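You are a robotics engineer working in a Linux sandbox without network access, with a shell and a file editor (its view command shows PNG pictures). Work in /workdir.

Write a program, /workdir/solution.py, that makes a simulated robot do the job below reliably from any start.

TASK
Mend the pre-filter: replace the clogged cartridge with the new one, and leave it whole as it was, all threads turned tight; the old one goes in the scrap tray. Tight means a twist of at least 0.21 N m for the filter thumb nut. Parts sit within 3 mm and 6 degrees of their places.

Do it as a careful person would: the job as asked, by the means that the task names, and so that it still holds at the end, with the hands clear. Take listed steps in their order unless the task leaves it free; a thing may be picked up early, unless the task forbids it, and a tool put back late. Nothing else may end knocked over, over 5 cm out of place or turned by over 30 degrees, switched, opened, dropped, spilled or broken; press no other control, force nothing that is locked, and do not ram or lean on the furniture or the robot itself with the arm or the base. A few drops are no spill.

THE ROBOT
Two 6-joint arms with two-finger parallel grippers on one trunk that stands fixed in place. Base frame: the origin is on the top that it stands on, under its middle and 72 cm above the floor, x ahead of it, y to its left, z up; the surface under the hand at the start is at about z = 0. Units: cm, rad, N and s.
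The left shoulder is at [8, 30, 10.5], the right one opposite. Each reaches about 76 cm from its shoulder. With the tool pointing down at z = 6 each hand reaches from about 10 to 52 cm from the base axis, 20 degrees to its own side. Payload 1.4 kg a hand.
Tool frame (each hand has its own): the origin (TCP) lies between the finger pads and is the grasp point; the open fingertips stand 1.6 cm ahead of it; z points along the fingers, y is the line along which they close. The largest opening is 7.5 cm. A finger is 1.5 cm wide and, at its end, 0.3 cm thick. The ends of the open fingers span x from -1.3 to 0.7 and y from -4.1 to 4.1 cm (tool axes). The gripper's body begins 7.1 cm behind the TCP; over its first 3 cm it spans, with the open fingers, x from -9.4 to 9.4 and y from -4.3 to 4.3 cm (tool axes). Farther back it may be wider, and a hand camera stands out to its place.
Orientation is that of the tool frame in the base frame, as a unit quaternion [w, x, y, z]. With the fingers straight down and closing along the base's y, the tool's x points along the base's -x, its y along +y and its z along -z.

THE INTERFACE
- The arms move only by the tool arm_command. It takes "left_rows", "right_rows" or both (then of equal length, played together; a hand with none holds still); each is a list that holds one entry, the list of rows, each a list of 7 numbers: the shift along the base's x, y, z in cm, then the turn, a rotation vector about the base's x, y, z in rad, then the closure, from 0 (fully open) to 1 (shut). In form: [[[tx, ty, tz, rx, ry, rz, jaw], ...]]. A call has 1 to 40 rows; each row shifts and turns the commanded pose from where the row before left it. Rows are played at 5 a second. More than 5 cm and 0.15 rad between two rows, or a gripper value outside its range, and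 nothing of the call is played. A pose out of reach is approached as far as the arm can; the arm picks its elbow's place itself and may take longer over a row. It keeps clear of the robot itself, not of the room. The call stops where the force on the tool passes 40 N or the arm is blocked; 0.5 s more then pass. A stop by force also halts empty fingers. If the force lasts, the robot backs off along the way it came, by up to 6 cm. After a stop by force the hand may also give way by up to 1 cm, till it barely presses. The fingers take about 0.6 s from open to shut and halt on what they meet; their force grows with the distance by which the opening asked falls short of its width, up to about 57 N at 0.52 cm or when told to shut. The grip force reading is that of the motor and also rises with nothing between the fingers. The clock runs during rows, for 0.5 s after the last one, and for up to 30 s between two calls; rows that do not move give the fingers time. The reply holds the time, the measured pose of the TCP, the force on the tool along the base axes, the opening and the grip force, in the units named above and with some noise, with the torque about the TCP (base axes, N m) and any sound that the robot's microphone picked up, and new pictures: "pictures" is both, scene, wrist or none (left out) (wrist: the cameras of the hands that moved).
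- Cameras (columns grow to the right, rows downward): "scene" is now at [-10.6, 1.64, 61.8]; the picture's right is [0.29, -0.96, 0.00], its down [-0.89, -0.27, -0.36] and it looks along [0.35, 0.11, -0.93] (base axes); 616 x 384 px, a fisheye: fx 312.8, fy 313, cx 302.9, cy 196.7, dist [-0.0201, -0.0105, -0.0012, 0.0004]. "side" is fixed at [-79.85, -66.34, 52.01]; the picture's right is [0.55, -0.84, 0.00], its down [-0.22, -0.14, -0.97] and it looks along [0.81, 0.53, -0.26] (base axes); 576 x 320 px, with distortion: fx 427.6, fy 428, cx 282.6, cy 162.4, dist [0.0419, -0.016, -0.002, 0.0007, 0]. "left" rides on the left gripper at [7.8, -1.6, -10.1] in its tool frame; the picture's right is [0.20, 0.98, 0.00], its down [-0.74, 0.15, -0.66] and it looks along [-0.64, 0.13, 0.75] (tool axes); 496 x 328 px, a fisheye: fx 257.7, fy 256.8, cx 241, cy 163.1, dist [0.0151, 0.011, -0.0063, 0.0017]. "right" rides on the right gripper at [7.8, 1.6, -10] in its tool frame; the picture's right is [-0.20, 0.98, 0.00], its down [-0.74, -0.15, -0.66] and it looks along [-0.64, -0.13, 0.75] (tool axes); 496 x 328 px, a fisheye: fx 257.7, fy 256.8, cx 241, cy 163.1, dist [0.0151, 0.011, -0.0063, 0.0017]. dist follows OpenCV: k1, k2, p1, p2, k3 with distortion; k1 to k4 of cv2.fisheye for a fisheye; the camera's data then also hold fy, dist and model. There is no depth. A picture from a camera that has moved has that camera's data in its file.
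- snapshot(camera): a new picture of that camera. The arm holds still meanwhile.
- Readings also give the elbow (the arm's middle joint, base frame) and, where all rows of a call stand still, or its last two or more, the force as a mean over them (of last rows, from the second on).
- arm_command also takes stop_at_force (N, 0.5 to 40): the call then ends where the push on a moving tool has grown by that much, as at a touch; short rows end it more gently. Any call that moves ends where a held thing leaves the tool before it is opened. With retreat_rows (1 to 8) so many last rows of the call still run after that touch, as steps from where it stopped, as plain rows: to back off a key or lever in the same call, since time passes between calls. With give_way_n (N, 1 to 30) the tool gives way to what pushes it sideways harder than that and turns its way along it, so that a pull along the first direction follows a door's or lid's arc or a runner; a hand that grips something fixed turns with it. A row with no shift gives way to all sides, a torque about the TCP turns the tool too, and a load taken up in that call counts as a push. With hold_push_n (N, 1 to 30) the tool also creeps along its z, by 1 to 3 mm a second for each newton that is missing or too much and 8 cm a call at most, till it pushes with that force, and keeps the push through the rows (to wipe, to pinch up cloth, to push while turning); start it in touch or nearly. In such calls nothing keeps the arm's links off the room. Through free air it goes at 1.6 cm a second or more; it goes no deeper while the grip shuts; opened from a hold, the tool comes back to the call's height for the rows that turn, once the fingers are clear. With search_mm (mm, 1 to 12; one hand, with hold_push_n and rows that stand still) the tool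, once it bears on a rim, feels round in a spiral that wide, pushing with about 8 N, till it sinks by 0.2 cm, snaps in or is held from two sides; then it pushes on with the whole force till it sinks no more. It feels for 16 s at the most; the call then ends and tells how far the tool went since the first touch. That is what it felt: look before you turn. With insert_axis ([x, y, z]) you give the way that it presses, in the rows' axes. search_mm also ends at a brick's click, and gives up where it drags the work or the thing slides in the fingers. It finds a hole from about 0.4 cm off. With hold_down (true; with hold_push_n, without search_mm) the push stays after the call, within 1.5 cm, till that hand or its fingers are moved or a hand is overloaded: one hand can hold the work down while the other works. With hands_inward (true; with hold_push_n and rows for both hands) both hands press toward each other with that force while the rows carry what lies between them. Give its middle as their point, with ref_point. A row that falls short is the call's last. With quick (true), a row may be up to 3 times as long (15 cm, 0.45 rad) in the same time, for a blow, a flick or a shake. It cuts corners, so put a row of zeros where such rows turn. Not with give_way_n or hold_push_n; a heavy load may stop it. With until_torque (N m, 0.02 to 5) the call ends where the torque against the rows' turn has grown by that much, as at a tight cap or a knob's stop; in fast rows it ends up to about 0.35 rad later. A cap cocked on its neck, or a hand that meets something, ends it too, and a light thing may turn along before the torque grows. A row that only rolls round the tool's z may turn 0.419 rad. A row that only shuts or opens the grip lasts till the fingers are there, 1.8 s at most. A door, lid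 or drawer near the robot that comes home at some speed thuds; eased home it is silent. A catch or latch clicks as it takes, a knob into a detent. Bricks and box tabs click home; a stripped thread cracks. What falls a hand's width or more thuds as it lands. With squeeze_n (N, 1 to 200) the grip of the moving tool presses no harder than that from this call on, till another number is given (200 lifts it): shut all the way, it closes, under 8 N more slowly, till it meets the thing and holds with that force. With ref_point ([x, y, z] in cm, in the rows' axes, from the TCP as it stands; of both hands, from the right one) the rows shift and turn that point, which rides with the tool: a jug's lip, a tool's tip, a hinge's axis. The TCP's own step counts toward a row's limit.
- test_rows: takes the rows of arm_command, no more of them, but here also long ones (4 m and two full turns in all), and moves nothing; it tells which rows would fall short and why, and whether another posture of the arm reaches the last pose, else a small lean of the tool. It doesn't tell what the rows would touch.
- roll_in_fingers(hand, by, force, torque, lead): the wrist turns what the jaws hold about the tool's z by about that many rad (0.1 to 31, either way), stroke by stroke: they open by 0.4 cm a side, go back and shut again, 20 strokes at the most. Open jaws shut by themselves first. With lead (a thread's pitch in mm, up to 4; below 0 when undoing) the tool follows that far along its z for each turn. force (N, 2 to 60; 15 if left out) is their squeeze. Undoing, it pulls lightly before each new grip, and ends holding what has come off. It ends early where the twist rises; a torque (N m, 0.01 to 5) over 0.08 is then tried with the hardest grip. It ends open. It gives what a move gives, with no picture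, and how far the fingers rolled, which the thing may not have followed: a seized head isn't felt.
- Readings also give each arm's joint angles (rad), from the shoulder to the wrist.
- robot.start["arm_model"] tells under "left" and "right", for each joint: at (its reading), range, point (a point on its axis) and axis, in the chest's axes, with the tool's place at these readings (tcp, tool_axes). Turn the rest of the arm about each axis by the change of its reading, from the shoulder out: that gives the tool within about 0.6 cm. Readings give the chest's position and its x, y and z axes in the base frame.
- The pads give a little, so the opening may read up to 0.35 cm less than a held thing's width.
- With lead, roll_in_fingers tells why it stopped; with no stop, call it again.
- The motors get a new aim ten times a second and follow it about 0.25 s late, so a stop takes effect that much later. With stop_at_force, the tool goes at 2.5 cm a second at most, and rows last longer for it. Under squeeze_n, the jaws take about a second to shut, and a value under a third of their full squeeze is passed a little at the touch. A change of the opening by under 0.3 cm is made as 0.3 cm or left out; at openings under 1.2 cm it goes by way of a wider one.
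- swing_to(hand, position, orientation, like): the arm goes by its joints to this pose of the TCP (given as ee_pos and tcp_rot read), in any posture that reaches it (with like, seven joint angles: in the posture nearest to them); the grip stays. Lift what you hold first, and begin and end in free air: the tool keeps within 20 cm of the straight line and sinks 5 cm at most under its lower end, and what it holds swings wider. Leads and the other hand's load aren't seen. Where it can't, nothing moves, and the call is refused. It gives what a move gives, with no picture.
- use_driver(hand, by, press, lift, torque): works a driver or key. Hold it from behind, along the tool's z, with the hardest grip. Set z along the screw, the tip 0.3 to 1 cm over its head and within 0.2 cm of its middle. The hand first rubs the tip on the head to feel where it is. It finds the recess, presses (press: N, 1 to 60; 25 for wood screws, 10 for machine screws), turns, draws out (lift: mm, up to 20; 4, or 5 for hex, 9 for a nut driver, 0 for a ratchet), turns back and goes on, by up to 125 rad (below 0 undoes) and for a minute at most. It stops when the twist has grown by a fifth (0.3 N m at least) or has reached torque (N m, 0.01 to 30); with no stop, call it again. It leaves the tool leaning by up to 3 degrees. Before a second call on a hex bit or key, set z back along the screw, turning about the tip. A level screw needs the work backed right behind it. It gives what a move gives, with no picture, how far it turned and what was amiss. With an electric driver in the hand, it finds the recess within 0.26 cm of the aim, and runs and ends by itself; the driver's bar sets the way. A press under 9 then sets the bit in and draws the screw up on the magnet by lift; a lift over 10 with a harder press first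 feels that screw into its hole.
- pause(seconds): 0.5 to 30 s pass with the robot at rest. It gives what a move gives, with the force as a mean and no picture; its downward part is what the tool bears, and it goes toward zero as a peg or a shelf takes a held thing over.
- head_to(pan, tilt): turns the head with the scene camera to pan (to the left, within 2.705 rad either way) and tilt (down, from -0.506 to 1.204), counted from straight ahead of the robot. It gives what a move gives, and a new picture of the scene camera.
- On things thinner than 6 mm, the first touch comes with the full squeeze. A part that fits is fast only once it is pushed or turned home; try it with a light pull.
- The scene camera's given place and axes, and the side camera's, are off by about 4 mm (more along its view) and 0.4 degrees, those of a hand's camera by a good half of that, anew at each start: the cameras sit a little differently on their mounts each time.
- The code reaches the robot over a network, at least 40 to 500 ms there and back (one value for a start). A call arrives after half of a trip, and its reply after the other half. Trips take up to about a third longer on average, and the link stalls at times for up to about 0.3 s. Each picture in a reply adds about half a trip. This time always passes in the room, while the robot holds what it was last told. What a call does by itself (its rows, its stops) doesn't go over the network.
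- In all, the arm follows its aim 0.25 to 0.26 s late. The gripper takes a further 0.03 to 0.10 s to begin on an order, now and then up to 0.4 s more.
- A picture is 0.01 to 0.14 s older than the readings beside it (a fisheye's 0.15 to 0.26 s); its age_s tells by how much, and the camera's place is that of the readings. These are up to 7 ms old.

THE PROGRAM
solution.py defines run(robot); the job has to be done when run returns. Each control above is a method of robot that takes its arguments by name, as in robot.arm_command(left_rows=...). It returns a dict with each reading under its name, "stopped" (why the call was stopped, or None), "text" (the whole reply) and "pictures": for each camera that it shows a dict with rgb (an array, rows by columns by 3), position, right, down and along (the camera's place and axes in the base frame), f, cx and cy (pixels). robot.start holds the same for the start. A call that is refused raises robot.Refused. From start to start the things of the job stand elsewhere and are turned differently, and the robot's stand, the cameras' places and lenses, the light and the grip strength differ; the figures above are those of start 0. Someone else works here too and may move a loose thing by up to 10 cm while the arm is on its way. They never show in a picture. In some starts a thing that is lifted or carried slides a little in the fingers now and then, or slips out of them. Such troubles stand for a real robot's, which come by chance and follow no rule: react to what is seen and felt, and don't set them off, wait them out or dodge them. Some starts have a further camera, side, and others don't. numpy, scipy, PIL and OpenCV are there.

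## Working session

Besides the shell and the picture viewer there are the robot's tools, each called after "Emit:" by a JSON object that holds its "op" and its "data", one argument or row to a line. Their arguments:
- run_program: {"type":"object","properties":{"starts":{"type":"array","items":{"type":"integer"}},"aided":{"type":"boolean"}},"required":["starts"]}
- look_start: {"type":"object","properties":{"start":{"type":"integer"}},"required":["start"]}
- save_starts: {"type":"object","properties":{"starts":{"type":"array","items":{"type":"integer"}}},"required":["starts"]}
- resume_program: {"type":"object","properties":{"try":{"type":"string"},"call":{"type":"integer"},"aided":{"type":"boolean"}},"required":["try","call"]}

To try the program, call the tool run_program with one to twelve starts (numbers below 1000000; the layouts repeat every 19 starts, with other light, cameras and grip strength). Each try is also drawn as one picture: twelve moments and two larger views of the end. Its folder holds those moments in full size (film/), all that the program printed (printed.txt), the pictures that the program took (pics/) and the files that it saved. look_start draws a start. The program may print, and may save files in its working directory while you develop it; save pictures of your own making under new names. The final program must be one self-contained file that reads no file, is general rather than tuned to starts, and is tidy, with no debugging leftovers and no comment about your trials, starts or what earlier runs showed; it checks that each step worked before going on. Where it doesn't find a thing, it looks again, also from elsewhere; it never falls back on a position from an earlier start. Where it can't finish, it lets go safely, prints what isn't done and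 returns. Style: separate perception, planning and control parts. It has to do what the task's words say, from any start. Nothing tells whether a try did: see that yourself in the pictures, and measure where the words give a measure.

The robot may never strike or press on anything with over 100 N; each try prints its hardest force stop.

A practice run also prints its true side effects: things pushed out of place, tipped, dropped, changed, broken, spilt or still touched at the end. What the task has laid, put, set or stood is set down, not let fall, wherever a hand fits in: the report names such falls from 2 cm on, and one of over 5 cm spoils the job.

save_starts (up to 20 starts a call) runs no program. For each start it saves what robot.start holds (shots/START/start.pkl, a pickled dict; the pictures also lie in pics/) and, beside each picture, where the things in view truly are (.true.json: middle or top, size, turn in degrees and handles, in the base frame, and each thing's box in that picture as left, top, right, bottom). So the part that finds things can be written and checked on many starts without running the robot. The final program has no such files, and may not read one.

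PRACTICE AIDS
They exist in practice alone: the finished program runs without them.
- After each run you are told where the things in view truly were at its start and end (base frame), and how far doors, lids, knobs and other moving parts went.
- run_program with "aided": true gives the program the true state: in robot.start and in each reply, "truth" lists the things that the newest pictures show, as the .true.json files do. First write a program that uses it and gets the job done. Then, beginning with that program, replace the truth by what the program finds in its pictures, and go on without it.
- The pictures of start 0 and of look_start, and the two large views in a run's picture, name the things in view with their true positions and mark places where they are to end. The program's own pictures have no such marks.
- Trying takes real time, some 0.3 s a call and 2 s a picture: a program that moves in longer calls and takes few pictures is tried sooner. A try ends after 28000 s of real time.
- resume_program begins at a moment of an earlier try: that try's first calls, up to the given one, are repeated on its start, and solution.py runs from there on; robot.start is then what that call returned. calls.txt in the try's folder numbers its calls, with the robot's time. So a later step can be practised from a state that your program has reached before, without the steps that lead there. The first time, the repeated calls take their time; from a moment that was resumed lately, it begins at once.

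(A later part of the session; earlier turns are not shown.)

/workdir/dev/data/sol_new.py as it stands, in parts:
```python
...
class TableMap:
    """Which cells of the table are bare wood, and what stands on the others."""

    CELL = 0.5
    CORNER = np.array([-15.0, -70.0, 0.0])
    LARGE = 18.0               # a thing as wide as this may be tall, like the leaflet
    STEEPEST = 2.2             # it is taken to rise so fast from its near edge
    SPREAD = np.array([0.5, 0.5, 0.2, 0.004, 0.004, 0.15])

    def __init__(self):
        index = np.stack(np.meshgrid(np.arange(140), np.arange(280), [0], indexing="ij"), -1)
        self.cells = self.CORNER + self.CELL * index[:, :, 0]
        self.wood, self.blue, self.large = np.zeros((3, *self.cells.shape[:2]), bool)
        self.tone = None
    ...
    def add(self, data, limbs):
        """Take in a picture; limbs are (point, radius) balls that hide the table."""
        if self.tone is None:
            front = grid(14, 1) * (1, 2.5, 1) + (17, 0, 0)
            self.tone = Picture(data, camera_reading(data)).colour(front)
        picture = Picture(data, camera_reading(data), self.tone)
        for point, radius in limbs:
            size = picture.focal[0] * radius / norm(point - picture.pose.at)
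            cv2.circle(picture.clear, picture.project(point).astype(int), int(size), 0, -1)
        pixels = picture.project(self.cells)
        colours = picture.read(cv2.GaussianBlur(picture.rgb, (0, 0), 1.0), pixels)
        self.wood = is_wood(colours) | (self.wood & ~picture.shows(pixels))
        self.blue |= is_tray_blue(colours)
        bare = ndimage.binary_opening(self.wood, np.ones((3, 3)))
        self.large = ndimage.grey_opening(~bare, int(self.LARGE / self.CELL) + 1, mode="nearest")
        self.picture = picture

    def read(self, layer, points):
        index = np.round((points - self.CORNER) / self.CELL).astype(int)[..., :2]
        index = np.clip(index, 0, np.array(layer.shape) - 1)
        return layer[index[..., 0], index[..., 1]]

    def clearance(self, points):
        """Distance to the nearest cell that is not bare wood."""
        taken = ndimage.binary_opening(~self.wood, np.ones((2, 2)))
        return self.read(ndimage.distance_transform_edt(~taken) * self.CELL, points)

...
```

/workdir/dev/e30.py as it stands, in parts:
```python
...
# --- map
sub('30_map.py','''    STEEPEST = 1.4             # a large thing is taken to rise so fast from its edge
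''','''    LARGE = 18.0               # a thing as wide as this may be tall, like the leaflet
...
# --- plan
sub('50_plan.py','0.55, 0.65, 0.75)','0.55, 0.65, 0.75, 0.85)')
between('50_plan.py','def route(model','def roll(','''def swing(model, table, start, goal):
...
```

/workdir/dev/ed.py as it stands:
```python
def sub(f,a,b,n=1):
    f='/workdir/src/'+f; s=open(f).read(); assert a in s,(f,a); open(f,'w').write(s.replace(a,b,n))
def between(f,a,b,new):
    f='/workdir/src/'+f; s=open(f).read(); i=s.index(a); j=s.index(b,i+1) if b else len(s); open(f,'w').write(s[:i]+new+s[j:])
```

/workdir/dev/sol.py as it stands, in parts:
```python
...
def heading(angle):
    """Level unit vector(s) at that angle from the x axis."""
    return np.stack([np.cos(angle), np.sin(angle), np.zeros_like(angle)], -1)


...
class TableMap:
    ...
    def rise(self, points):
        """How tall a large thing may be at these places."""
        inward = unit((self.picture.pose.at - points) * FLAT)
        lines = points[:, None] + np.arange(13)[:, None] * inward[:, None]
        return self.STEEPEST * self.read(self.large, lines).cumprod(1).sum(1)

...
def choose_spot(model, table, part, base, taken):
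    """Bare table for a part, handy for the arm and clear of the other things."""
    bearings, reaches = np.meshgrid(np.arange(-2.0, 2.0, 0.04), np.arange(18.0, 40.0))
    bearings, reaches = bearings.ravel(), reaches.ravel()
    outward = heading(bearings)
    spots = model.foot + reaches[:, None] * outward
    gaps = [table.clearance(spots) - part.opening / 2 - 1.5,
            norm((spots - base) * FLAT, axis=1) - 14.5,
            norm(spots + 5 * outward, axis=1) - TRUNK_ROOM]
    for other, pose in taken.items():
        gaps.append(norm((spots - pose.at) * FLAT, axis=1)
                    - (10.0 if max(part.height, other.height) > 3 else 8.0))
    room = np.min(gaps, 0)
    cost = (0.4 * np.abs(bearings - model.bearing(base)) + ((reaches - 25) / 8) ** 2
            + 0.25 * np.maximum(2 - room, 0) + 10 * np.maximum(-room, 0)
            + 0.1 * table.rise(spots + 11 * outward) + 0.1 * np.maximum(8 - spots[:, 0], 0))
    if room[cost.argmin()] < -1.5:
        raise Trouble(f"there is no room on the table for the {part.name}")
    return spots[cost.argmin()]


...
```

View /workdir/tmp/m.png

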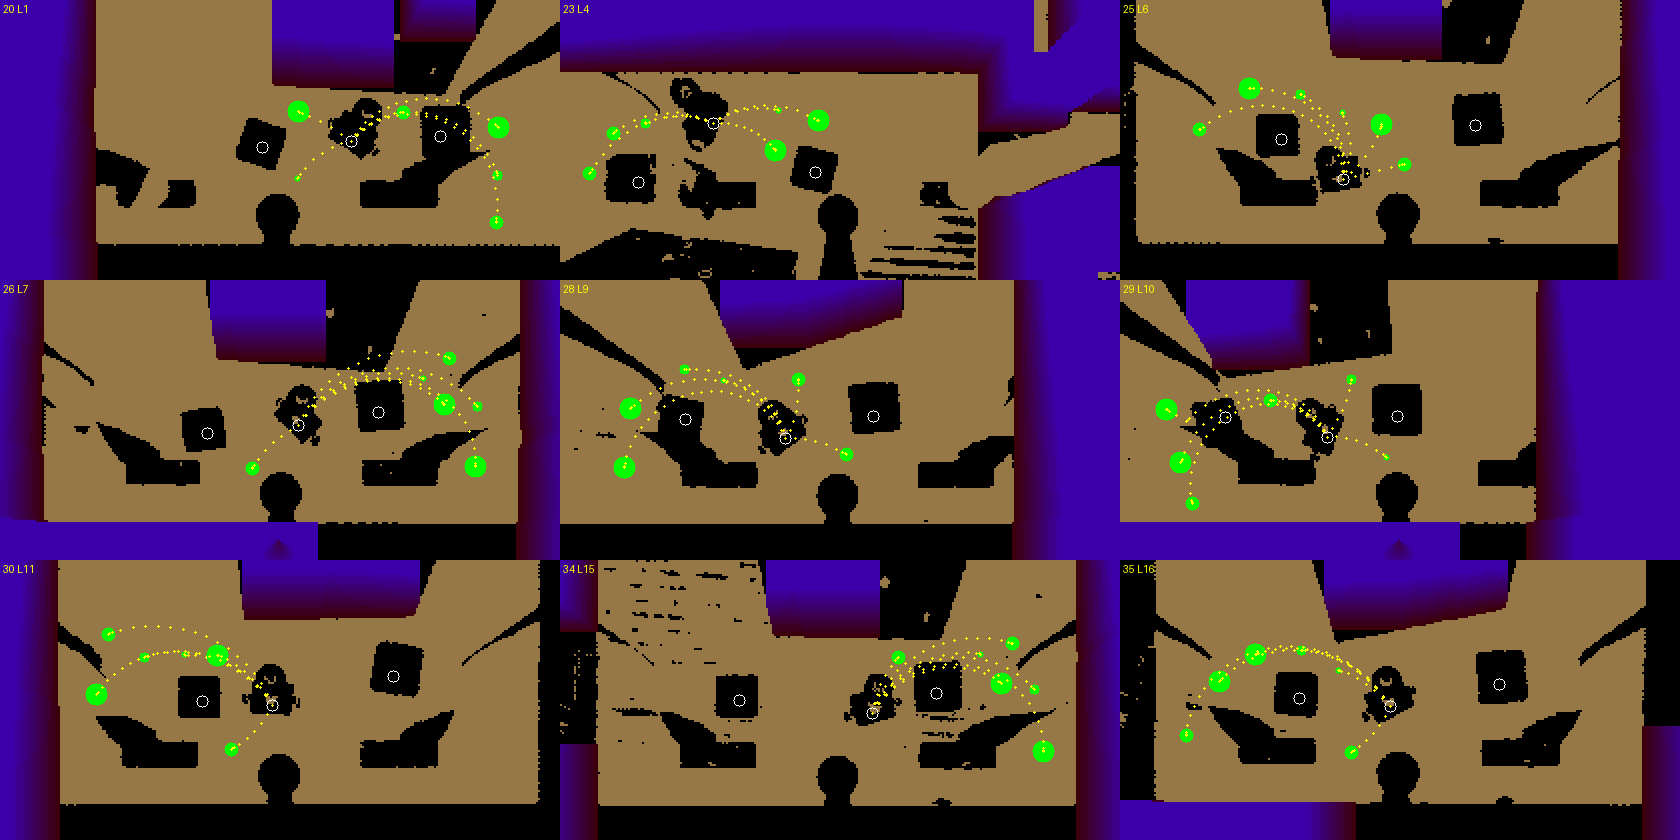

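```bash
cd /workdir/dev; python - <<'E'
from ed import *
between('30_map.py','        bare = ndimage.binary_opening','        self.picture = picture','''        taken = ~ndimage.binary_opening(self.wood, np.ones((7, 7)))
        deep = self._depth(taken) > self.LARGE
        self.large = taken & (self._depth(~deep) < 1.45 * self.LARGE)
''')
sub('30_map.py','''    LARGE = 18.0               # a thing as wide as this may be tall, like the leaflet''','''    LARGE = 9.0                # a thing of this radius may be tall, like the leaflet''')
sub('30_map.py','''        return self.read(ndimage.distance_transform_edt(~taken) * self.CELL, points)''','''        return self.read(self._depth(~taken), points)''')
sub('30_map.py','''    def read(self, layer''','''    def _depth(self, layer):
        """How far inside the marked region each cell lies."""
        return ndimage.distance_transform_edt(layer) * self.CELL

    def read(self, layer''')
E
python build.py tail; cp ../solution.py data/sol_new.py; python q8.py 015_20 015_23 015_25 015_26 015_28 015_29 015_30 015_34 015_35
```

```text
20 1 right [[10, -4, 10], [11, -54, 3], [23, -55, 3], [27, -5, 5], [1, -55, 3], [8, -64, 3]] 0.05s
23 4 left [[27, 15, 9], [24, 49, 7], [25, 5, 10], [17, 16, 10], [22, 57, 9], [12, 63, 10]] 0.05s
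25 6 left [[27, 14, 10], [31, 25, 10], [24, 5, 10], [33, 38, 10], [23, 50, 10], [14, -1, 10]] 0.02s
26 7 right [[30, -36, 5], [23, -49, 5], [24, -41, 5], [8, -49, 7], [35, -42, 5], [8, 7, 10]] 0.03s
28 9 left [[30, 29, -3], [33, 39, 5], [23, 52, 10], [8, 54, 10], [30, 10, 7], [11, -2, 10]] 0.03s
29 10 left [[11, 3, 10], [11, 54, 10], [1, 55, 10], [29, 13, 3], [22, 57, 7], [25, 32, 5]] 0.02s
30 11 left [[31, 24, 10], [31, 34, 10], [31, 16, 10], [21, 46, 10], [8, 12, 10], [36, 43, 10]] 0.04s
34 15 right [[31, -35, 10], [23, -49, 10], [24, -40, 10], [7, -51, 9], [34, -43, 9], [31, -15, -1]] 0.02s
35 16 left [[32, 24, 9], [32, 34, 9], [26, 15, 9], [24, 44, 10], [9, 50, 10], [7, 12, 10]] 0.02s
```

View /workdir/tmp/m.png

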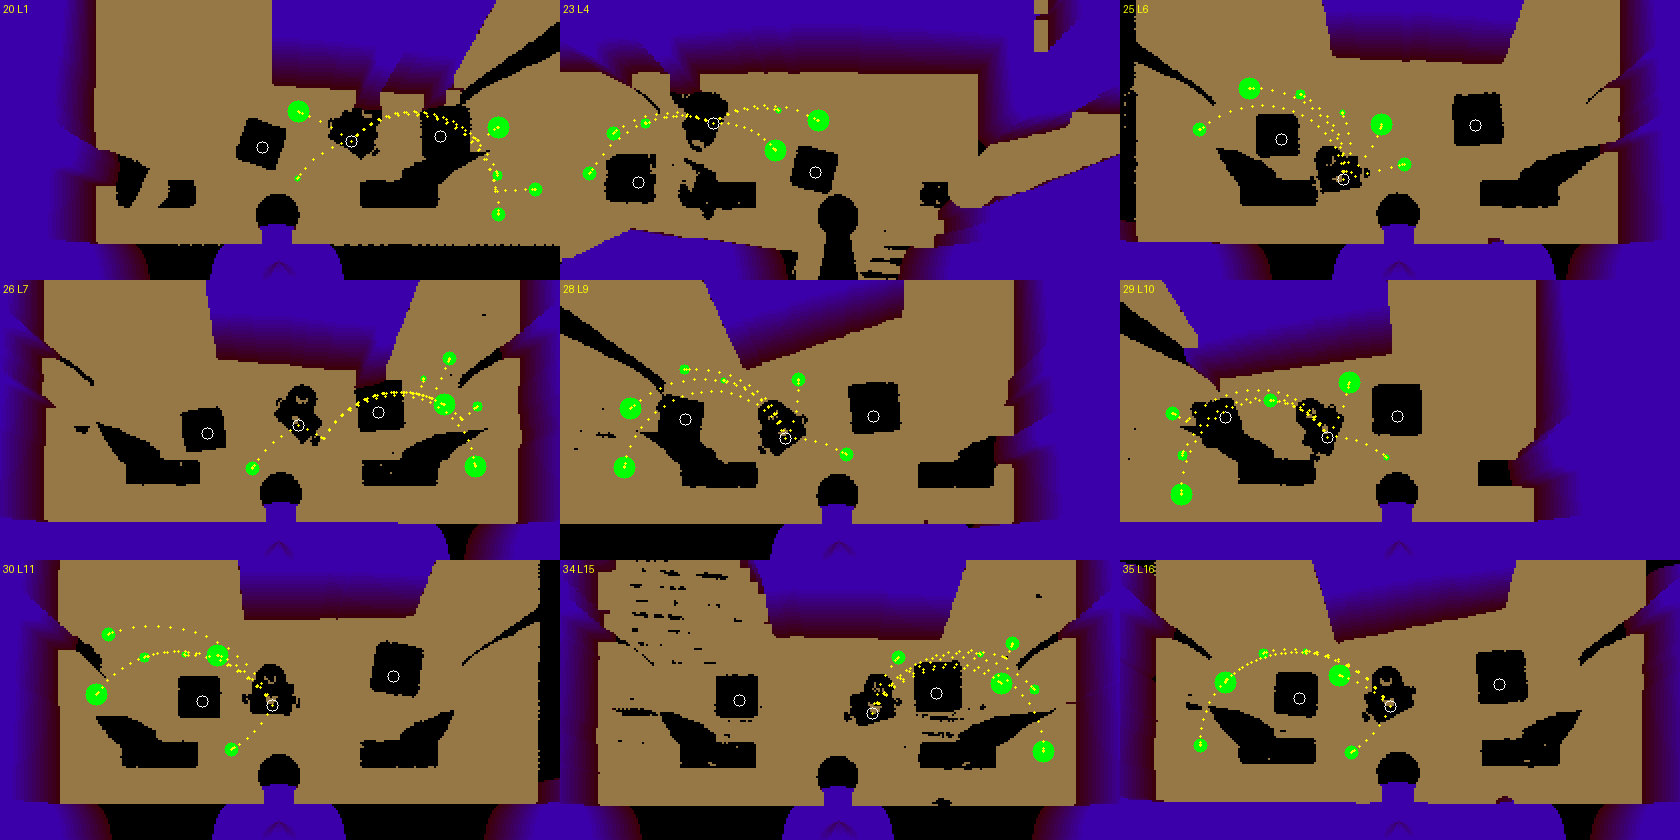

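```bash
cd /workdir/dev; python - <<'E'
from ed import *
sub('50_plan.py','''    room = np.min(gaps, 0)
''','''    room = np.min(gaps, 0)
    beyond = np.max([table.rise(spots + 11.5 * heading(bearings + turn))
                     for turn in (-0.45, 0, 0.45)], 0)
''')
sub('50_plan.py','0.1 * table.rise(spots + 11 * outward)','0.1 * beyond')
E
python build.py tail; cp ../solution.py data/sol_new.py; cp ../solution.py data/sol_016.py; python q8.py 015_20 015_28 015_29 015_34; awk 'length>100' sol.py
```

```text
20 1 right [[10, -4, 10], [11, -54, 3], [23, -55, 3], [0, -55, 3], [28, -3, 3], [8, -64, 3]] 0.05s
28 9 left [[31, 33, 7], [22, 51, 9], [8, 54, 10], [11, -1, 10], [24, 27, 10], [28, 5, 10]] 0.02s
29 10 left [[11, 3, 10], [11, 54, 10], [1, 55, 10], [23, 58, 7], [25, 32, 5], [29, 13, 3]] 0.02s
34 15 right [[31, -35, 10], [23, -47, 10], [24, -39, 10], [37, -44, 9], [8, -51, 9], [9, 6, 10]] 0.02s
```

Emit:
{"op": "run_program", "data": {
  "starts": [38,21,22,27,31,32,33,36,25,30,29,34],
  "aided": true
}}

```text
start 38: the program ran to its end; ended at 986 s after 533 calls; force stops 0; side effects: none; picture: runs/016_start38/film.png
truly, at the start (base frame, cm): water filter base middle [14.1, 8.5, 6.6], turned -145.0 degrees; new cartridge middle [19.8, 23.6, 3.5], turned -91.0 degrees; cartridge seal middle [14.1, 8.5, 9.6], turned -145.0 degrees; filter barrel middle [14.1, 8.5, 6.6], turned -145.0 degrees; filter cover middle [14.1, 8.5, 10.3], turned -145.0 degrees; filter thumb nut middle [14.1, 8.5, 11.7], turned -145.0 degrees; rod cap middle [14.1, 8.5, 13.3], turned -145.0 degrees; clogged cartridge middle [14.1, 8.5, 6.0], turned -145.0 degrees; scrap tray top [22.9, -19.2, 0.4], turned -92.0 degrees; scrap tray middle [22.9, -19.2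, 1.3], turned -92.0 degrees; blue cartridge tray middle [19.8, 23.6, 1.1], turned -91.0 degrees; water filter leaflet middle [45.7, -0.5, 13.3], turned -99.0 degrees; flat batteries drawer middle [67.7, 18.8, 30.4], slid to 0.0 (shut 0.0, open 9.0); spare pegs drawer middle [67.7, 9.6, 30.4], slid to 0.0 (shut 0.0, open 9.0); odds and ends drawer middle [67.7, -8.8, 30.4], slid to 0.0 (shut 0.0, open 9.0); coat buttons drawer middle [67.7, 18.8, 37.0], slid to 0.0 (shut 0.0, open 9.0)
truly, at the end (base frame, cm): water filter base middle [14.1, 8.3, 6.6], turned -148.0 degrees; new cartridge middle [14.2, 8.2, 6.0], turned -164.0 degrees; cartridge seal middle [14.1, 8.3, 9.6], turned -147.0 degrees; filter barrel middle [14.1, 8.2, 6.6], turned -112.0 degrees; filter cover middle [14.1, 8.2, 10.3], turned -147.0 degrees; filter thumb nut middle [14.1, 8.3, 11.7], turned -94.0 degrees; rod cap middle [14.1, 8.3, 13.3], turned -147.0 degrees; clogged cartridge middle [22.5, -18.1, 3.4], turned -146.0 degrees; scrap tray top [22.9, -19.2, 0.4], turned -92.0 degrees; blue cartridge tray middle [19.7, 23.6, 1.1], turned -91.0 degrees; scrap tray middle [22.9, -19.2, 1.3], turned -92.0 degrees
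truly, parts that move: flat batteries drawer slides from 0 (shut) to 90 (open) mm: 0 at the start, 0 to 0 on the way, 0 at the end; spare pegs drawer slides from 0 (shut) to 90 (open) mm: 0 at the start, 0 to 0 on the way, 0 at the end; odds and ends drawer slides from 0 (shut) to 90 (open) mm: 0 at the start, 0 to 0 on the way, 0 at the end; coat buttons drawer slides from 0 (shut) to 90 (open) mm: 0 at the start, 0 to 0 on the way, 0 at the end; spare batteries drawer slides from 0 (shut) to 90 (open) mm: 0 at the start, 0 to 0 on the way, 0 at the end; rubber bands drawer slides from 0 (shut) to 90 (open) mm: 0 at the start, 0 to 0 on the way, 0 at the end
456 stroke t=877.7 [14.    8.23 13.1 ] w 2.72 T 0.11 undone 2.6
      #457 stroke t=880.1 [14.02  8.76 12.91] w 4.62 T -0.08 undone -0.2
   #460 t=883.0 settle [14.12  8.4  12.95] 0.08 -> None err [-1.75  3.07 -0.69]
   #466 t=890.4 shut 50 -> None w 2.87
   #487 t=915.2 tighten -2.31 -0.86 -> (True -1.51) 2 2 6 14 24 25 21 23 25 28 26 25 28 30 32 31 30 31 30 33 26 34 33 34
== #490 t=917.5 mount cap
      #492 fit r2.5 d [-0.08  0.08  0.01] s0.97 n25
   #492 t=924.3 locate_part cap -> None [30.96 29.27 -0.22] vs truth(rel) [-0.63  0.64 -2.18] mm tilt 0
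   grip cap pitch 0.00 turn 0.00 from [30.96 29.27 -0.22] to [14.12  8.4  12.4 ]
   #500 t=933.1 settle [30.96 29.27  1.68] 0.12 -> None err [-3.84  0.37 -1.41]
   #501 t=935.3 shut 30.00 -> None w 1.71
   #502 t=937.7 pick cap ([14.12  8.4  12.4 ] 1.50) -> None [-0.39 -0.    1.74] w 1.71
      #505 fit r2.5 d [ 0.05 -0.26 -0.02] s0.90 n136
   #505 t=944.1 locate_filter  -> None [14.14  8.32  0.  ] true [14.1  8.3  0. ]
   #508 t=947.8 feel [14.01  8.67 15.65] 0.10 1.00 -> False moved [-2.1   1.91  1.29] F [0.5, -2.4, 1.7] w 1.71
      #509 peck level 8.1 off [-1.75 -1.8 ] drift [-1.88 -1.84] F [2.7, -2.9, 1.7] w 1.71
   #509 t=949.9 trim [14.01  8.67 15.55] -> None err [-2.38  1.11  1.04] F 1.7 bias [ 3.67  3.08  1.16 -1.03 -0.53  2.27]
      #510 peck level -0.8 off [-0.44  1.89] drift [-0.88 -1.62] F [1.6, -2.8, 7.2] w 1.71
      held fit d [ 0.52 -0.06 -0.09] turn [ 0.   -0.09  0.  ] s0.91 n27
   #512 t=955.4 measure_grasp 0.03 -> None [-0.44 -0.01  1.68] w 1.71 vs truth(rel) [-0.12 -0.01  0.13] mm tilt 2
      #513 peck level -5.5 off [ 0.64 -0.77] drift [-0.34 -2.36] F [1.1, -3.0, 2.7] w 1.71
   #514 t=959.8 feel [14.18  8.7  14.08] 0.50 1.20 -> True moved [-2.41 -0.38  1.09] F [1.6, -3.5, 5.0] w 1.71
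   #514 t=959.8 slide_down  -> None rest 1.2 off [-0.52 -0.92]
      #517 t=963.7 arm_command  heard: snap
   #521 t=969.0 release  -> None ['new', 'sea', 'bar', 'cov', 'thu', 'cap'] [ 22.39 -18.31   1.89]
== #522 t=969.0 check 
      #524 fit r2.5 d [ 0.07 -0.11 -0.04] s0.87 n172
   #524 t=971.8 locate_filter  -> None [14.14  8.25  0.  ] true [14.1  8.3  0. ]
      #527 fit r0.5 d [ 0.01 -0.06 -0.01] s0.82 n70
      #530 fit r0.5 d [ 0.01 -0.04 -0.03] s0.75 n33
The filter is whole and tight, with the new cartridge in it.
== #531 t=977.7 leave 
== #531 t=977.7 recover 
   #532 t=980.2 recover  -> None ['new', 'sea', 'bar', 'cov', 'thu', 'cap'] {'clo': array([ 22.39, -18.31,   1.89])}
calls 534 time 986.3

start 21: the program ran to its end; ended at 869 s after 525 calls; force stops 0; side effects: none; picture: runs/016_start21/film.png
truly, at the start (base frame, cm): water filter base middle [17.2, 9.6, 6.6], turned -61.0 degrees; new cartridge middle [20.5, 30.0, 3.5], turned -90.0 degrees; filter barrel middle [17.2, 9.6, 6.6], turned -61.0 degrees; filter cover middle [17.2, 9.6, 10.3], turned -61.0 degrees; filter thumb nut middle [17.2, 9.6, 11.7], turned -61.0 degrees; rod cap middle [17.2, 9.6, 13.3], turned -61.0 degrees; clogged cartridge middle [17.2, 9.6, 6.0], turned -61.0 degrees; scrap tray top [20.5, -20.0, 0.4], turned -90.0 degrees; blue cartridge tray middle [20.5, 30.0, 1.1], turned -90.0 degrees; scrap tray middle [20.5, -20.0, 1.3], turned -90.0 degrees; water filter leaflet middle [47.5, 0.4, 13.3], turned -85.0 degrees; flat batteries drawer middle [67.7, 18.8, 30.4], slid to 0.0 (shut 0.0, open 9.0); massager frame middle [22.5, -34.0, -16.2], turned -90.0 degrees; toothbrush station base middle [20.5, 23.0, -18.0], turned -90.0 degrees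; spare pegs drawer middle [67.7, 9.6, 30.4], slid to 0.0 (shut 0.0, open 9.0); odds and ends drawer middle [67.7, -8.8, 30.4], slid to 0.0 (shut 0.0, open 9.0)
truly, at the end (base frame, cm): water filter base middle [17.3, 9.6, 6.6], turned -61.0 degrees; new cartridge middle [17.2, 9.7, 6.0], turned -177.0 degrees; filter barrel middle [17.3, 9.7, 6.6], turned -60.0 degrees; filter cover middle [17.2, 9.6, 10.3], turned -47.0 degrees; filter thumb nut middle [17.3, 9.6, 11.7], turned 11.0 degrees; rod cap middle [17.3, 9.6, 13.3], turned -61.0 degrees; clogged cartridge middle [19.8, -18.9, 3.4], turned -73.0 degrees; blue cartridge tray middle [20.5, 30.0, 1.1], turned -90.0 degrees; scrap tray middle [20.5, -20.0, 1.3], turned -90.0 degrees; massager frame middle [22.5, -34.0, -16.2], turned -90.0 degrees
truly, parts that move: flat batteries drawer slides from 0 (shut) to 90 (open) mm: 0 at the start, 0 to 0 on the way, 0 at the end; spare pegs drawer slides from 0 (shut) to 90 (open) mm: 0 at the start, 0 to 0 on the way, 0 at the end; odds and ends drawer slides from 0 (shut) to 90 (open) mm: 0 at the start, 0 to 0 on the way, 0 at the end; spare batteries drawer slides from 0 (shut) to 90 (open) mm: 0 at the start, 0 to 0 on the way, 0 at the end
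    #458 stroke t=785.0 [17.2   9.28 12.81] w 2.73 T 0.12 undone 2.7
      #459 stroke t=787.2 [17.47  9.   12.78] w 4.65 T -0.05 undone -0.1
   #462 t=789.5 settle [17.33  9.43 12.95] 0.08 -> None err [ 0.96 -3.58 -1.64]
   #468 t=796.0 shut 50 -> None w 2.85
   #484 t=811.4 tighten -2.17 -0.72 -> (True -1.24) 4 1 3 1 3 5 -1 9 19 21 23 23 27 24 27 26 26 31 28 28 26 35 32 35
== #487 t=813.5 mount cap
      #489 fit r2.5 d [ 0.02 -0.02 -0.06] s0.92 n26
   #489 t=819.4 locate_part cap -> None [33.05 29.22 -0.25] vs truth(rel) [-0.77  2.96 -2.46] mm tilt 0
   grip cap pitch 0.00 turn 0.00 from [33.05 29.22 -0.25] to [17.33  9.43 12.4 ]
   #493 t=823.6 settle [33.05 29.22  1.65] 0.12 -> None err [ 1.02  0.06 -0.43]
   #494 t=825.5 shut 30.00 -> None w 1.71
   #495 t=827.7 pick cap ([17.33  9.43 12.4 ] 1.50) -> None [ 0.07 -0.01  1.78] w 1.71
      #498 fit r2.5 d [-0.01  0.01 -0.01] s0.87 n139
   #498 t=833.4 locate_filter  -> None [17.34  9.46  0.  ] true [17.3  9.6  0. ]
   #501 t=836.4 feel [17.38  9.4  15.68] 0.10 1.00 -> False moved [-3.4  -2.85 -0.65] F [-1.0, 0.0, 1.6] w 1.71
      #502 peck level 6.5 off [ 0.33 -2.78] drift [ 0.44 -2.53] F [1.1, -1.2, 1.7] w 1.71
   #502 t=838.4 trim [17.38  9.4  15.58] -> None err [-2.   -1.61 -0.55] F 1.7 bias [-0.42  3.95 -7.6  -2.07 -7.33 -1.05]
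      #503 peck level -1.6 off [0.49 1.46] drift [ 0.17 -1.8 ] F [1.8, -1.8, 10.5] w 1.71
      held fit d [-1.3  -0.24 -0.13] turn [-0.03 -0.3   0.  ] s0.70 n26
   #505 t=843.3 measure_grasp 0.03 -> None [ 0.2  -0.04  1.63] w 1.71 vs truth(rel) [-0.84  0.35  0.5 ] mm tilt 1
      #506 peck level -4.9 off [-0.47 -0.71] drift [-0.46 -2.29] F [0.5, -0.2, 1.5] w 1.71
   #507 t=847.2 feel [17.61  9.39 14.03] 0.50 1.20 -> True moved [-2.35 -0.81  1.22] F [2.5, -2.0, 6.3] w 1.71
   #507 t=847.2 slide_down  -> None rest 1.2 off [-0.96 -0.04]
      #509 t=849.4 arm_command  heard: snap
   #513 t=853.8 release  -> None ['new', 'sea', 'bar', 'cov', 'thu', 'cap'] [ 19.84 -19.08   0.67]
== #514 t=853.8 check 
      #516 fit r2.5 d [-0.01  0.01 -0.06] s0.88 n171
   #516 t=856.1 locate_filter  -> None [17.32  9.47  0.  ] true [17.3  9.6  0. ]
      #519 fit r0.5 d [ 0.01  0.02 -0.09] s0.81 n72
      #522 fit r0.5 d [ 0.03 -0.02 -0.07] s0.78 n34
The filter is whole and tight, with the new cartridge in it.
== #523 t=860.8 leave 
== #523 t=860.8 recover 
   #524 t=862.8 recover  -> None ['new', 'sea', 'bar', 'cov', 'thu', 'cap'] {'clo': array([ 19.84, -19.08,   0.67])}
calls 526 time 868.5

start 22: the program ran to its end; ended at 860 s after 509 calls; force stops 0; side effects: none; picture: runs/016_start22/film.png
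truly, at the start (base frame, cm): water filter base middle [15.3, 9.9, 6.6], turned -104.0 degrees; new cartridge middle [20.4, 29.9, 3.5], turned -89.0 degrees; cartridge seal middle [15.3, 9.9, 9.6], turned -104.0 degrees; filter barrel middle [15.3, 9.9, 6.6], turned -104.0 degrees; filter cover middle [15.3, 9.9, 10.3], turned -104.0 degrees; filter thumb nut middle [15.3, 9.9, 11.7], turned -104.0 degrees; rod cap middle [15.3, 9.9, 13.3], turned -104.0 degrees; clogged cartridge middle [15.3, 9.9, 6.0], turned -104.0 degrees; scrap tray top [21.6, -19.4, 0.4], turned -93.0 degrees; blue cartridge tray middle [20.4, 29.9, 1.1], turned -89.0 degrees; scrap tray middle [21.6, -19.4, 1.3], turned -93.0 degrees; water filter leaflet middle [45.0, 0.5, 13.3], turned -107.0 degrees; flat batteries drawer middle [67.7, 18.8, 30.4], slid to 0.0 (shut 0.0, open 9.0); spare pegs drawer middle [67.7, 9.6, 30.4], slid to 0.0 (shut 0.0, open 9.0); odds and ends drawer middle [67.7, -8.8, 30.4], slid to 0.0 (shut 0.0, open 9.0); coat buttons drawer middle [67.7, 18.8, 37.0], slid to 0.0 (shut 0.0, open 9.0)
truly, at the end (base frame, cm): water filter base middle [15.3, 9.9, 6.6], turned -104.0 degrees; new cartridge middle [15.4, 10.0, 6.0], turned -177.0 degrees; cartridge seal middle [15.3, 9.9, 9.6], turned -103.0 degrees; filter barrel middle [15.3, 10.0, 6.6], turned -106.0 degrees; filter cover middle [15.3, 10.0, 10.3], turned -108.0 degrees; filter thumb nut middle [15.3, 9.9, 11.7], turned -37.0 degrees; rod cap middle [15.3, 9.9, 13.3], turned -103.0 degrees; clogged cartridge middle [20.7, -18.3, 3.4], turned -112.0 degrees; blue cartridge tray middle [20.4, 30.0, 1.1], turned -89.0 degrees; scrap tray middle [21.6, -19.4, 1.3], turned -93.0 degrees
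truly, parts that move: flat batteries drawer slides from 0 (shut) to 90 (open) mm: 0 at the start, 0 to 0 on the way, 0 at the end; spare pegs drawer slides from 0 (shut) to 90 (open) mm: 0 at the start, 0 to 0 on the way, 0 at the end; odds and ends drawer slides from 0 (shut) to 90 (open) mm: 0 at the start, 0 to 0 on the way, 0 at the end; coat buttons drawer slides from 0 (shut) to 90 (open) mm: 0 at the start, 0 to 0 on the way, 0 at the end; spare batteries drawer slides from 0 (shut) to 90 (open) mm: 0 at the start, 0 to 0 on the way, 0 at the end
9.79 12.95] 0.08 -> None err [-1.21 -3.39 -2.18]
   #446 t=777.1 shut 50 -> None w 2.86
   #462 t=793.1 tighten -2.24 -0.76 -> (True -1.29) 0 -1 -1 5 2 4 2 10 19 27 21 26 24 24 22 30 30 28 24 33 30 33 32 35
== #465 t=796.0 mount cap
      #467 fit r2.5 d [-0.13  0.02 -0.01] s0.92 n26
   #467 t=801.3 locate_part cap -> None [28.89 20.16 -0.16] vs truth(rel) [ 1.54 -0.24 -1.6 ] mm tilt 0
   grip cap pitch 0.10 turn 0.00 from [28.89 20.16 -0.16] to [15.94  9.79 12.4 ]
   #475 t=808.8 settle [28.89 20.16  1.74] 0.12 -> None err [-0.48 -1.79 -0.73]
   #476 t=811.0 shut 30.00 -> None w 1.7
   #477 t=813.3 pick cap ([15.94  9.79 12.4 ] 1.50) -> None [ 0.21 -0.01  1.82] w 1.7
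      #480 fit r2.5 d [-0.   -0.03 -0.06] s0.87 n143
   #480 t=818.5 locate_filter  -> None [15.93  9.8   0.  ] true [15.3  9.9  0. ]
   #483 t=821.5 feel [15.94  9.78 15.73] 0.10 1.00 -> False moved [-0.74 -1.57 -3.86] F [1.5, -2.6, 1.8] w 1.7
      #484 peck level 5.6 off [ 0.61 -1.95] drift [ 0.66 -1.99] F [2.0, -2.3, 1.8] w 1.7
   #484 t=823.5 trim [15.94  9.78 15.63] -> None err [-1.49 -1.47 -1.4 ] F 1.8 bias [ 5.46 -3.11  1.38 -4.09  5.54  4.8 ]
      #485 peck level -0.6 off [-0.08  1.83] drift [-0.47 -1.68] F [1.9, -1.5, 8.4] w 1.7
      held fit d [ 0.25 -0.15 -0.11] turn [ 0.01 -0.02  0.  ] s0.71 n28
   #487 t=828.5 measure_grasp 0.03 -> None [ 0.17 -0.03  1.77] w 1.7 vs truth(rel) [-0.3   0.64 -0.1 ] mm tilt 0
      #488 peck level -0.1 off [ 0.76 -0.68] drift [-0.11 -2.35] F [1.9, -1.0, 7.7] w 1.7
      #489 peck level -0.1 off [0.87 1.19] drift [ 0.64 -1.41] F [1.6, -0.8, 7.8] w 1.7
      #490 peck level -5.6 off [-1.35  0.4 ] drift [-0.32 -1.5 ] F [1.4, -3.0, 2.3] w 1.7
   #491 t=838.5 feel [16.05  9.99 14.17] 0.50 1.20 -> True moved [-1.57 -0.27  1.18] F [0.6, -1.8, 6.8] w 1.7
   #491 t=838.5 slide_down  -> None rest 1.2 off [-0.2   1.28]
      #493 t=840.8 arm_command  heard: snap
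   #497 t=845.3 release  -> None ['new', 'sea', 'bar', 'cov', 'thu', 'cap'] [ 20.87 -18.49   2.11]
== #498 t=845.3 check 
      #500 fit r2.5 d [ 0.06  0.02 -0.03] s0.87 n169
   #500 t=847.7 locate_filter  -> None [15.93  9.84  0.  ] true [15.3  9.9  0. ]
      #503 fit r0.5 d [-0.    0.02 -0.07] s0.80 n71
      #506 fit r0.5 d [ 0.05 -0.02 -0.07] s0.87 n33
The filter is whole and tight, with the new cartridge in it.
== #507 t=852.6 leave 
== #507 t=852.6 recover 
   #508 t=854.7 recover  -> None ['new', 'sea', 'bar', 'cov', 'thu', 'cap'] {'clo': array([ 20.87, -18.49,   2.11])}
calls 510 time 860.4

start 27: the program ran to its end; ended at 873 s after 544 calls; force stops 0; side effects: none; picture: runs/016_start27/film.png
truly, at the start (base frame, cm): water filter base middle [15.7, 12.7, 6.6], turned -52.0 degrees; new cartridge middle [20.2, 29.4, 3.5], turned -91.0 degrees; cartridge seal middle [15.7, 12.7, 9.6], turned -52.0 degrees; filter barrel middle [15.7, 12.7, 6.6], turned -52.0 degrees; filter cover middle [15.7, 12.7, 10.3], turned -52.0 degrees; filter thumb nut middle [15.7, 12.7, 11.7], turned -52.0 degrees; rod cap middle [15.7, 12.7, 13.3], turned -52.0 degrees; clogged cartridge middle [15.7, 12.7, 6.0], turned -52.0 degrees; scrap tray top [20.5, -20.0, 0.4], turned -90.0 degrees; blue cartridge tray middle [20.2, 29.4, 1.1], turned -91.0 degrees; scrap tray middle [20.5, -20.0, 1.3], turned -90.0 degrees; water filter leaflet middle [44.2, 0.4, 13.3], turned -107.0 degrees; flat batteries drawer middle [67.7, 18.8, 30.4], slid to 0.0 (shut 0.0, open 9.0); spare pegs drawer middle [67.7, 9.6, 30.4], slid to 0.0 (shut 0.0, open 9.0); odds and ends drawer middle [67.7, -8.8, 30.4], slid to 0.0 (shut 0.0, open 9.0); coat buttons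 drawer middle [67.7, 18.8, 37.0], slid to 0.0 (shut 0.0, open 9.0)
truly, at the end (base frame, cm): water filter base middle [15.7, 12.7, 6.6], turned -52.0 degrees; new cartridge middle [15.7, 12.7, 6.0], turned -173.0 degrees; cartridge seal middle [15.7, 12.8, 9.6], turned -52.0 degrees; filter barrel middle [15.6, 12.7, 6.6], turned -54.0 degrees; filter cover middle [15.6, 12.7, 10.3], turned -54.0 degrees; filter thumb nut middle [15.7, 12.7, 11.7], turned -8.0 degrees; rod cap middle [15.7, 12.7, 13.3], turned -49.0 degrees; clogged cartridge middle [20.0, -19.3, 3.4], turned -64.0 degrees; scrap tray top [20.5, -20.0, 0.4], turned -90.0 degrees; blue cartridge tray middle [20.1, 29.4, 1.1], turned -91.0 degrees; scrap tray middle [20.5, -20.0, 1.3], turned -90.0 degrees
truly, parts that move: flat batteries drawer slides from 0 (shut) to 90 (open) mm: 0 at the start, 0 to 0 on the way, 0 at the end; spare pegs drawer slides from 0 (shut) to 90 (open) mm: 0 at the start, 0 to 0 on the way, 0 at the end; odds and ends drawer slides from 0 (shut) to 90 (open) mm: 0 at the start, 0 to 0 on the way, 0 at the end; coat buttons drawer slides from 0 (shut) to 90 (open) mm: 0 at the start, 0 to 0 on the way, 0 at the end; spare batteries drawer slides from 0 (shut) to 90 (open) mm: 0 at the start, 0 to 0 on the way, 0 at the end; rubber bands drawer slides from 0 (shut) to 90 (open) mm: 0 at the start, 0 to 0 on the way, 0 at the end
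 #468 stroke t=781.7 [16.75 11.96 12.81] w 4.6 T -0.01 undone 0.3
   #471 t=784.2 settle [16.09 12.7  12.96] 0.08 -> None err [ 1.37 -1.2  -1.34]
   #477 t=790.6 shut 50 -> None w 2.71
   #498 t=810.8 tighten -1.75 -0.69 -> (True -1.34) 1 4 -4 11 24 22 19 21 20 20 22 23 24 22 25 28 28 25 28 32 28 35 36 37
== #501 t=812.8 mount cap
      #503 fit r2.5 d [-0.    0.04  0.  ] s0.93 n26
   #503 t=818.0 locate_part cap -> None [29.47 20.95 -0.12] vs truth(rel) [ 1.83  0.52 -1.22] mm tilt 0
   grip cap pitch 0.10 turn 0.00 from [29.47 20.95 -0.12] to [16.09 12.7  12.4 ]
   #511 t=825.1 settle [29.47 20.95  1.78] 0.12 -> None err [-1.05  1.08 -1.03]
   #512 t=826.9 shut 30.00 -> None w 1.71
   #513 t=829.0 pick cap ([16.09 12.7  12.4 ] 1.50) -> None [0.07 0.01 1.82] w 1.71
      #516 fit r2.5 d [ 0.05 -0.1  -0.05] s0.91 n129
   #516 t=834.1 locate_filter  -> None [16.11 12.69  0.  ] true [15.7 12.7  0. ]
   #519 t=837.2 feel [16.06 12.79 15.72] 0.10 1.00 -> False moved [-0.35  0.13 -1.28] F [-0.1, -2.9, 1.9] w 1.71
      #520 peck level 7.4 off [-0.93 -0.31] drift [-0.93 -0.16] F [1.9, -0.3, 1.5] w 1.71
   #520 t=839.2 trim [16.06 12.79 15.62] -> None err [-0.6   0.72  0.4 ] F 1.5 bias [-5.07  3.63  1.63 -5.37 -7.35 -6.29]
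      #521 peck level -1.1 off [0.83 3.34] drift [ 0.39 -0.07] F [2.0, -1.1, 9.6] w 1.69
      held fit d [ 0.08 -0.06 -0.1 ] turn [0.01 0.03 0.  ] s0.88 n25
   #523 t=844.1 measure_grasp 0.03 -> None [0.05 0.   1.72] w 1.69 vs truth(rel) [0.2  0.68 0.57] mm tilt 1
      #524 peck level -0.1 off [0.67 0.08] drift [0.7 0.2] F [2.2, -1.0, 8.7] w 1.69
      #525 peck level -5.5 off [-0.97  0.49] drift [0.56 0.73] F [0.1, -1.5, 4.4] w 1.69
   #526 t=851.1 feel [15.96 12.93 14.12] 0.50 1.20 -> True moved [ 0.87 -0.07  1.1 ] F [1.8, -1.4, 8.0] w 1.69
   #526 t=851.1 slide_down  -> None rest 1.1 off [-0.01  0.96]
      #528 t=853.3 arm_command  heard: snap
   #532 t=857.8 release  -> None ['new', 'sea', 'bar', 'cov', 'thu', 'cap'] [ 20.22 -19.2    0.75]
== #533 t=857.8 check 
      #535 fit r2.5 d [ 0.06  0.01 -0.05] s0.88 n166
   #535 t=860.1 locate_filter  -> None [16.12 12.73  0.  ] true [15.7 12.7  0. ]
      #538 fit r0.5 d [-0.05  0.06  0.07] s0.81 n71
      #541 fit r0.5 d [ 0.05  0.05 -0.03] s0.82 n33
The filter is whole and tight, with the new cartridge in it.
== #542 t=864.9 leave 
== #542 t=864.9 recover 
   #543 t=866.9 recover  -> None ['new', 'sea', 'bar', 'cov', 'thu', 'cap'] {'clo': array([ 20.22, -19.2 ,   0.75])}
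calls 545 time 872.6

start 31: the program ran to its end; ended at 1026 s after 586 calls; force stops 0; side effects: none; picture: runs/016_start31/film.png
truly, at the start (base frame, cm): water filter base middle [19.6, 11.3, 6.6], turned -74.0 degrees; new cartridge middle [19.9, 30.2, 3.5], turned -92.0 degrees; cartridge seal middle [19.6, 11.3, 9.6], turned -74.0 degrees; filter barrel middle [19.6, 11.3, 6.6], turned -74.0 degrees; filter cover middle [19.6, 11.3, 10.3], turned -74.0 degrees; filter thumb nut middle [19.6, 11.3, 11.7], turned -74.0 degrees; rod cap middle [19.6, 11.3, 13.3], turned -74.0 degrees; clogged cartridge middle [19.6, 11.3, 6.0], turned -74.0 degrees; scrap tray top [20.5, -20.0, 0.4], turned -90.0 degrees; blue cartridge tray middle [19.9, 30.2, 1.1], turned -92.0 degrees; scrap tray middle [20.5, -20.0, 1.3], turned -90.0 degrees; water filter leaflet middle [41.1, 4.8, 13.3], turned -92.0 degrees; odds and ends drawer middle [67.7, -8.8, 30.4], slid to 0.0 (shut 0.0, open 9.0); spare batteries drawer middle [67.7, -8.8, 37.0], slid to 0.0 (shut 0.0, open 9.0); flat batteries drawer middle [67.7, 18.8, 30.4], slid to 0.0 (shut 0.0, open 9.0); rubber bands drawer middle [67.7, 0.4, 30.4], slid to 0.0 (shut 0.0, open 9.0)
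truly, at the end (base frame, cm): water filter base middle [19.6, 11.3, 6.6], turned -74.0 degrees; new cartridge middle [19.5, 11.4, 6.0], turned -165.0 degrees; cartridge seal middle [19.5, 11.3, 9.6], turned -84.0 degrees; filter barrel middle [19.6, 11.3, 6.6], turned -67.0 degrees; filter cover middle [19.6, 11.3, 10.3], turned -65.0 degrees; filter thumb nut middle [19.6, 11.3, 11.7], turned -23.0 degrees; rod cap middle [19.6, 11.3, 13.3], turned -75.0 degrees; clogged cartridge middle [20.0, -18.7, 3.4], turned -95.0 degrees; scrap tray top [20.5, -20.0, 0.4], turned -90.0 degrees; blue cartridge tray middle [19.7, 30.3, 1.1], turned -92.0 degrees; scrap tray middle [20.5, -20.0, 1.3], turned -90.0 degrees
truly, parts that move: odds and ends drawer slides from 0 (shut) to 90 (open) mm: 0 at the start, 0 to 0 on the way, 0 at the end; spare batteries drawer slides from 0 (shut) to 90 (open) mm: 0 at the start, 0 to 0 on the way, 0 at the end; flat batteries drawer slides from 0 (shut) to 90 (open) mm: 0 at the start, 0 to 0 on the way, 0 at the end; rubber bands drawer slides from 0 (shut) to 90 (open) mm: 0 at the start, 0 to 0 on the way, 0 at the end
troke t=935.2 [20.19 11.65 13.01] w 4.65 T -0.04 undone 0.1
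   #519 t=935.2 settle [20.16 11.62 12.95] 0.08 -> None err [0.37 0.3  0.62]
   #525 t=942.0 shut 50 -> None w 2.88
   #543 t=960.5 tighten -1.95 -0.56 -> (True -1.14) 4 1 3 1 4 9 20 24 25 24 26 16 25 28 25 28 28 28 28 30 30 33 33 31
== #546 t=962.5 mount cap
      #548 fit r2.5 d [ 0.   -0.    0.02] s0.95 n26
   #548 t=969.3 locate_part cap -> None [32.65 34.49 -0.08] vs truth(rel) [-2.03  3.72 -0.81] mm tilt 0
   grip cap pitch 0.00 turn 0.00 from [32.65 34.49 -0.08] to [20.16 11.62 12.4 ]
   #552 t=973.6 settle [32.65 34.49  1.82] 0.12 -> None err [-0.45  0.21  0.1 ]
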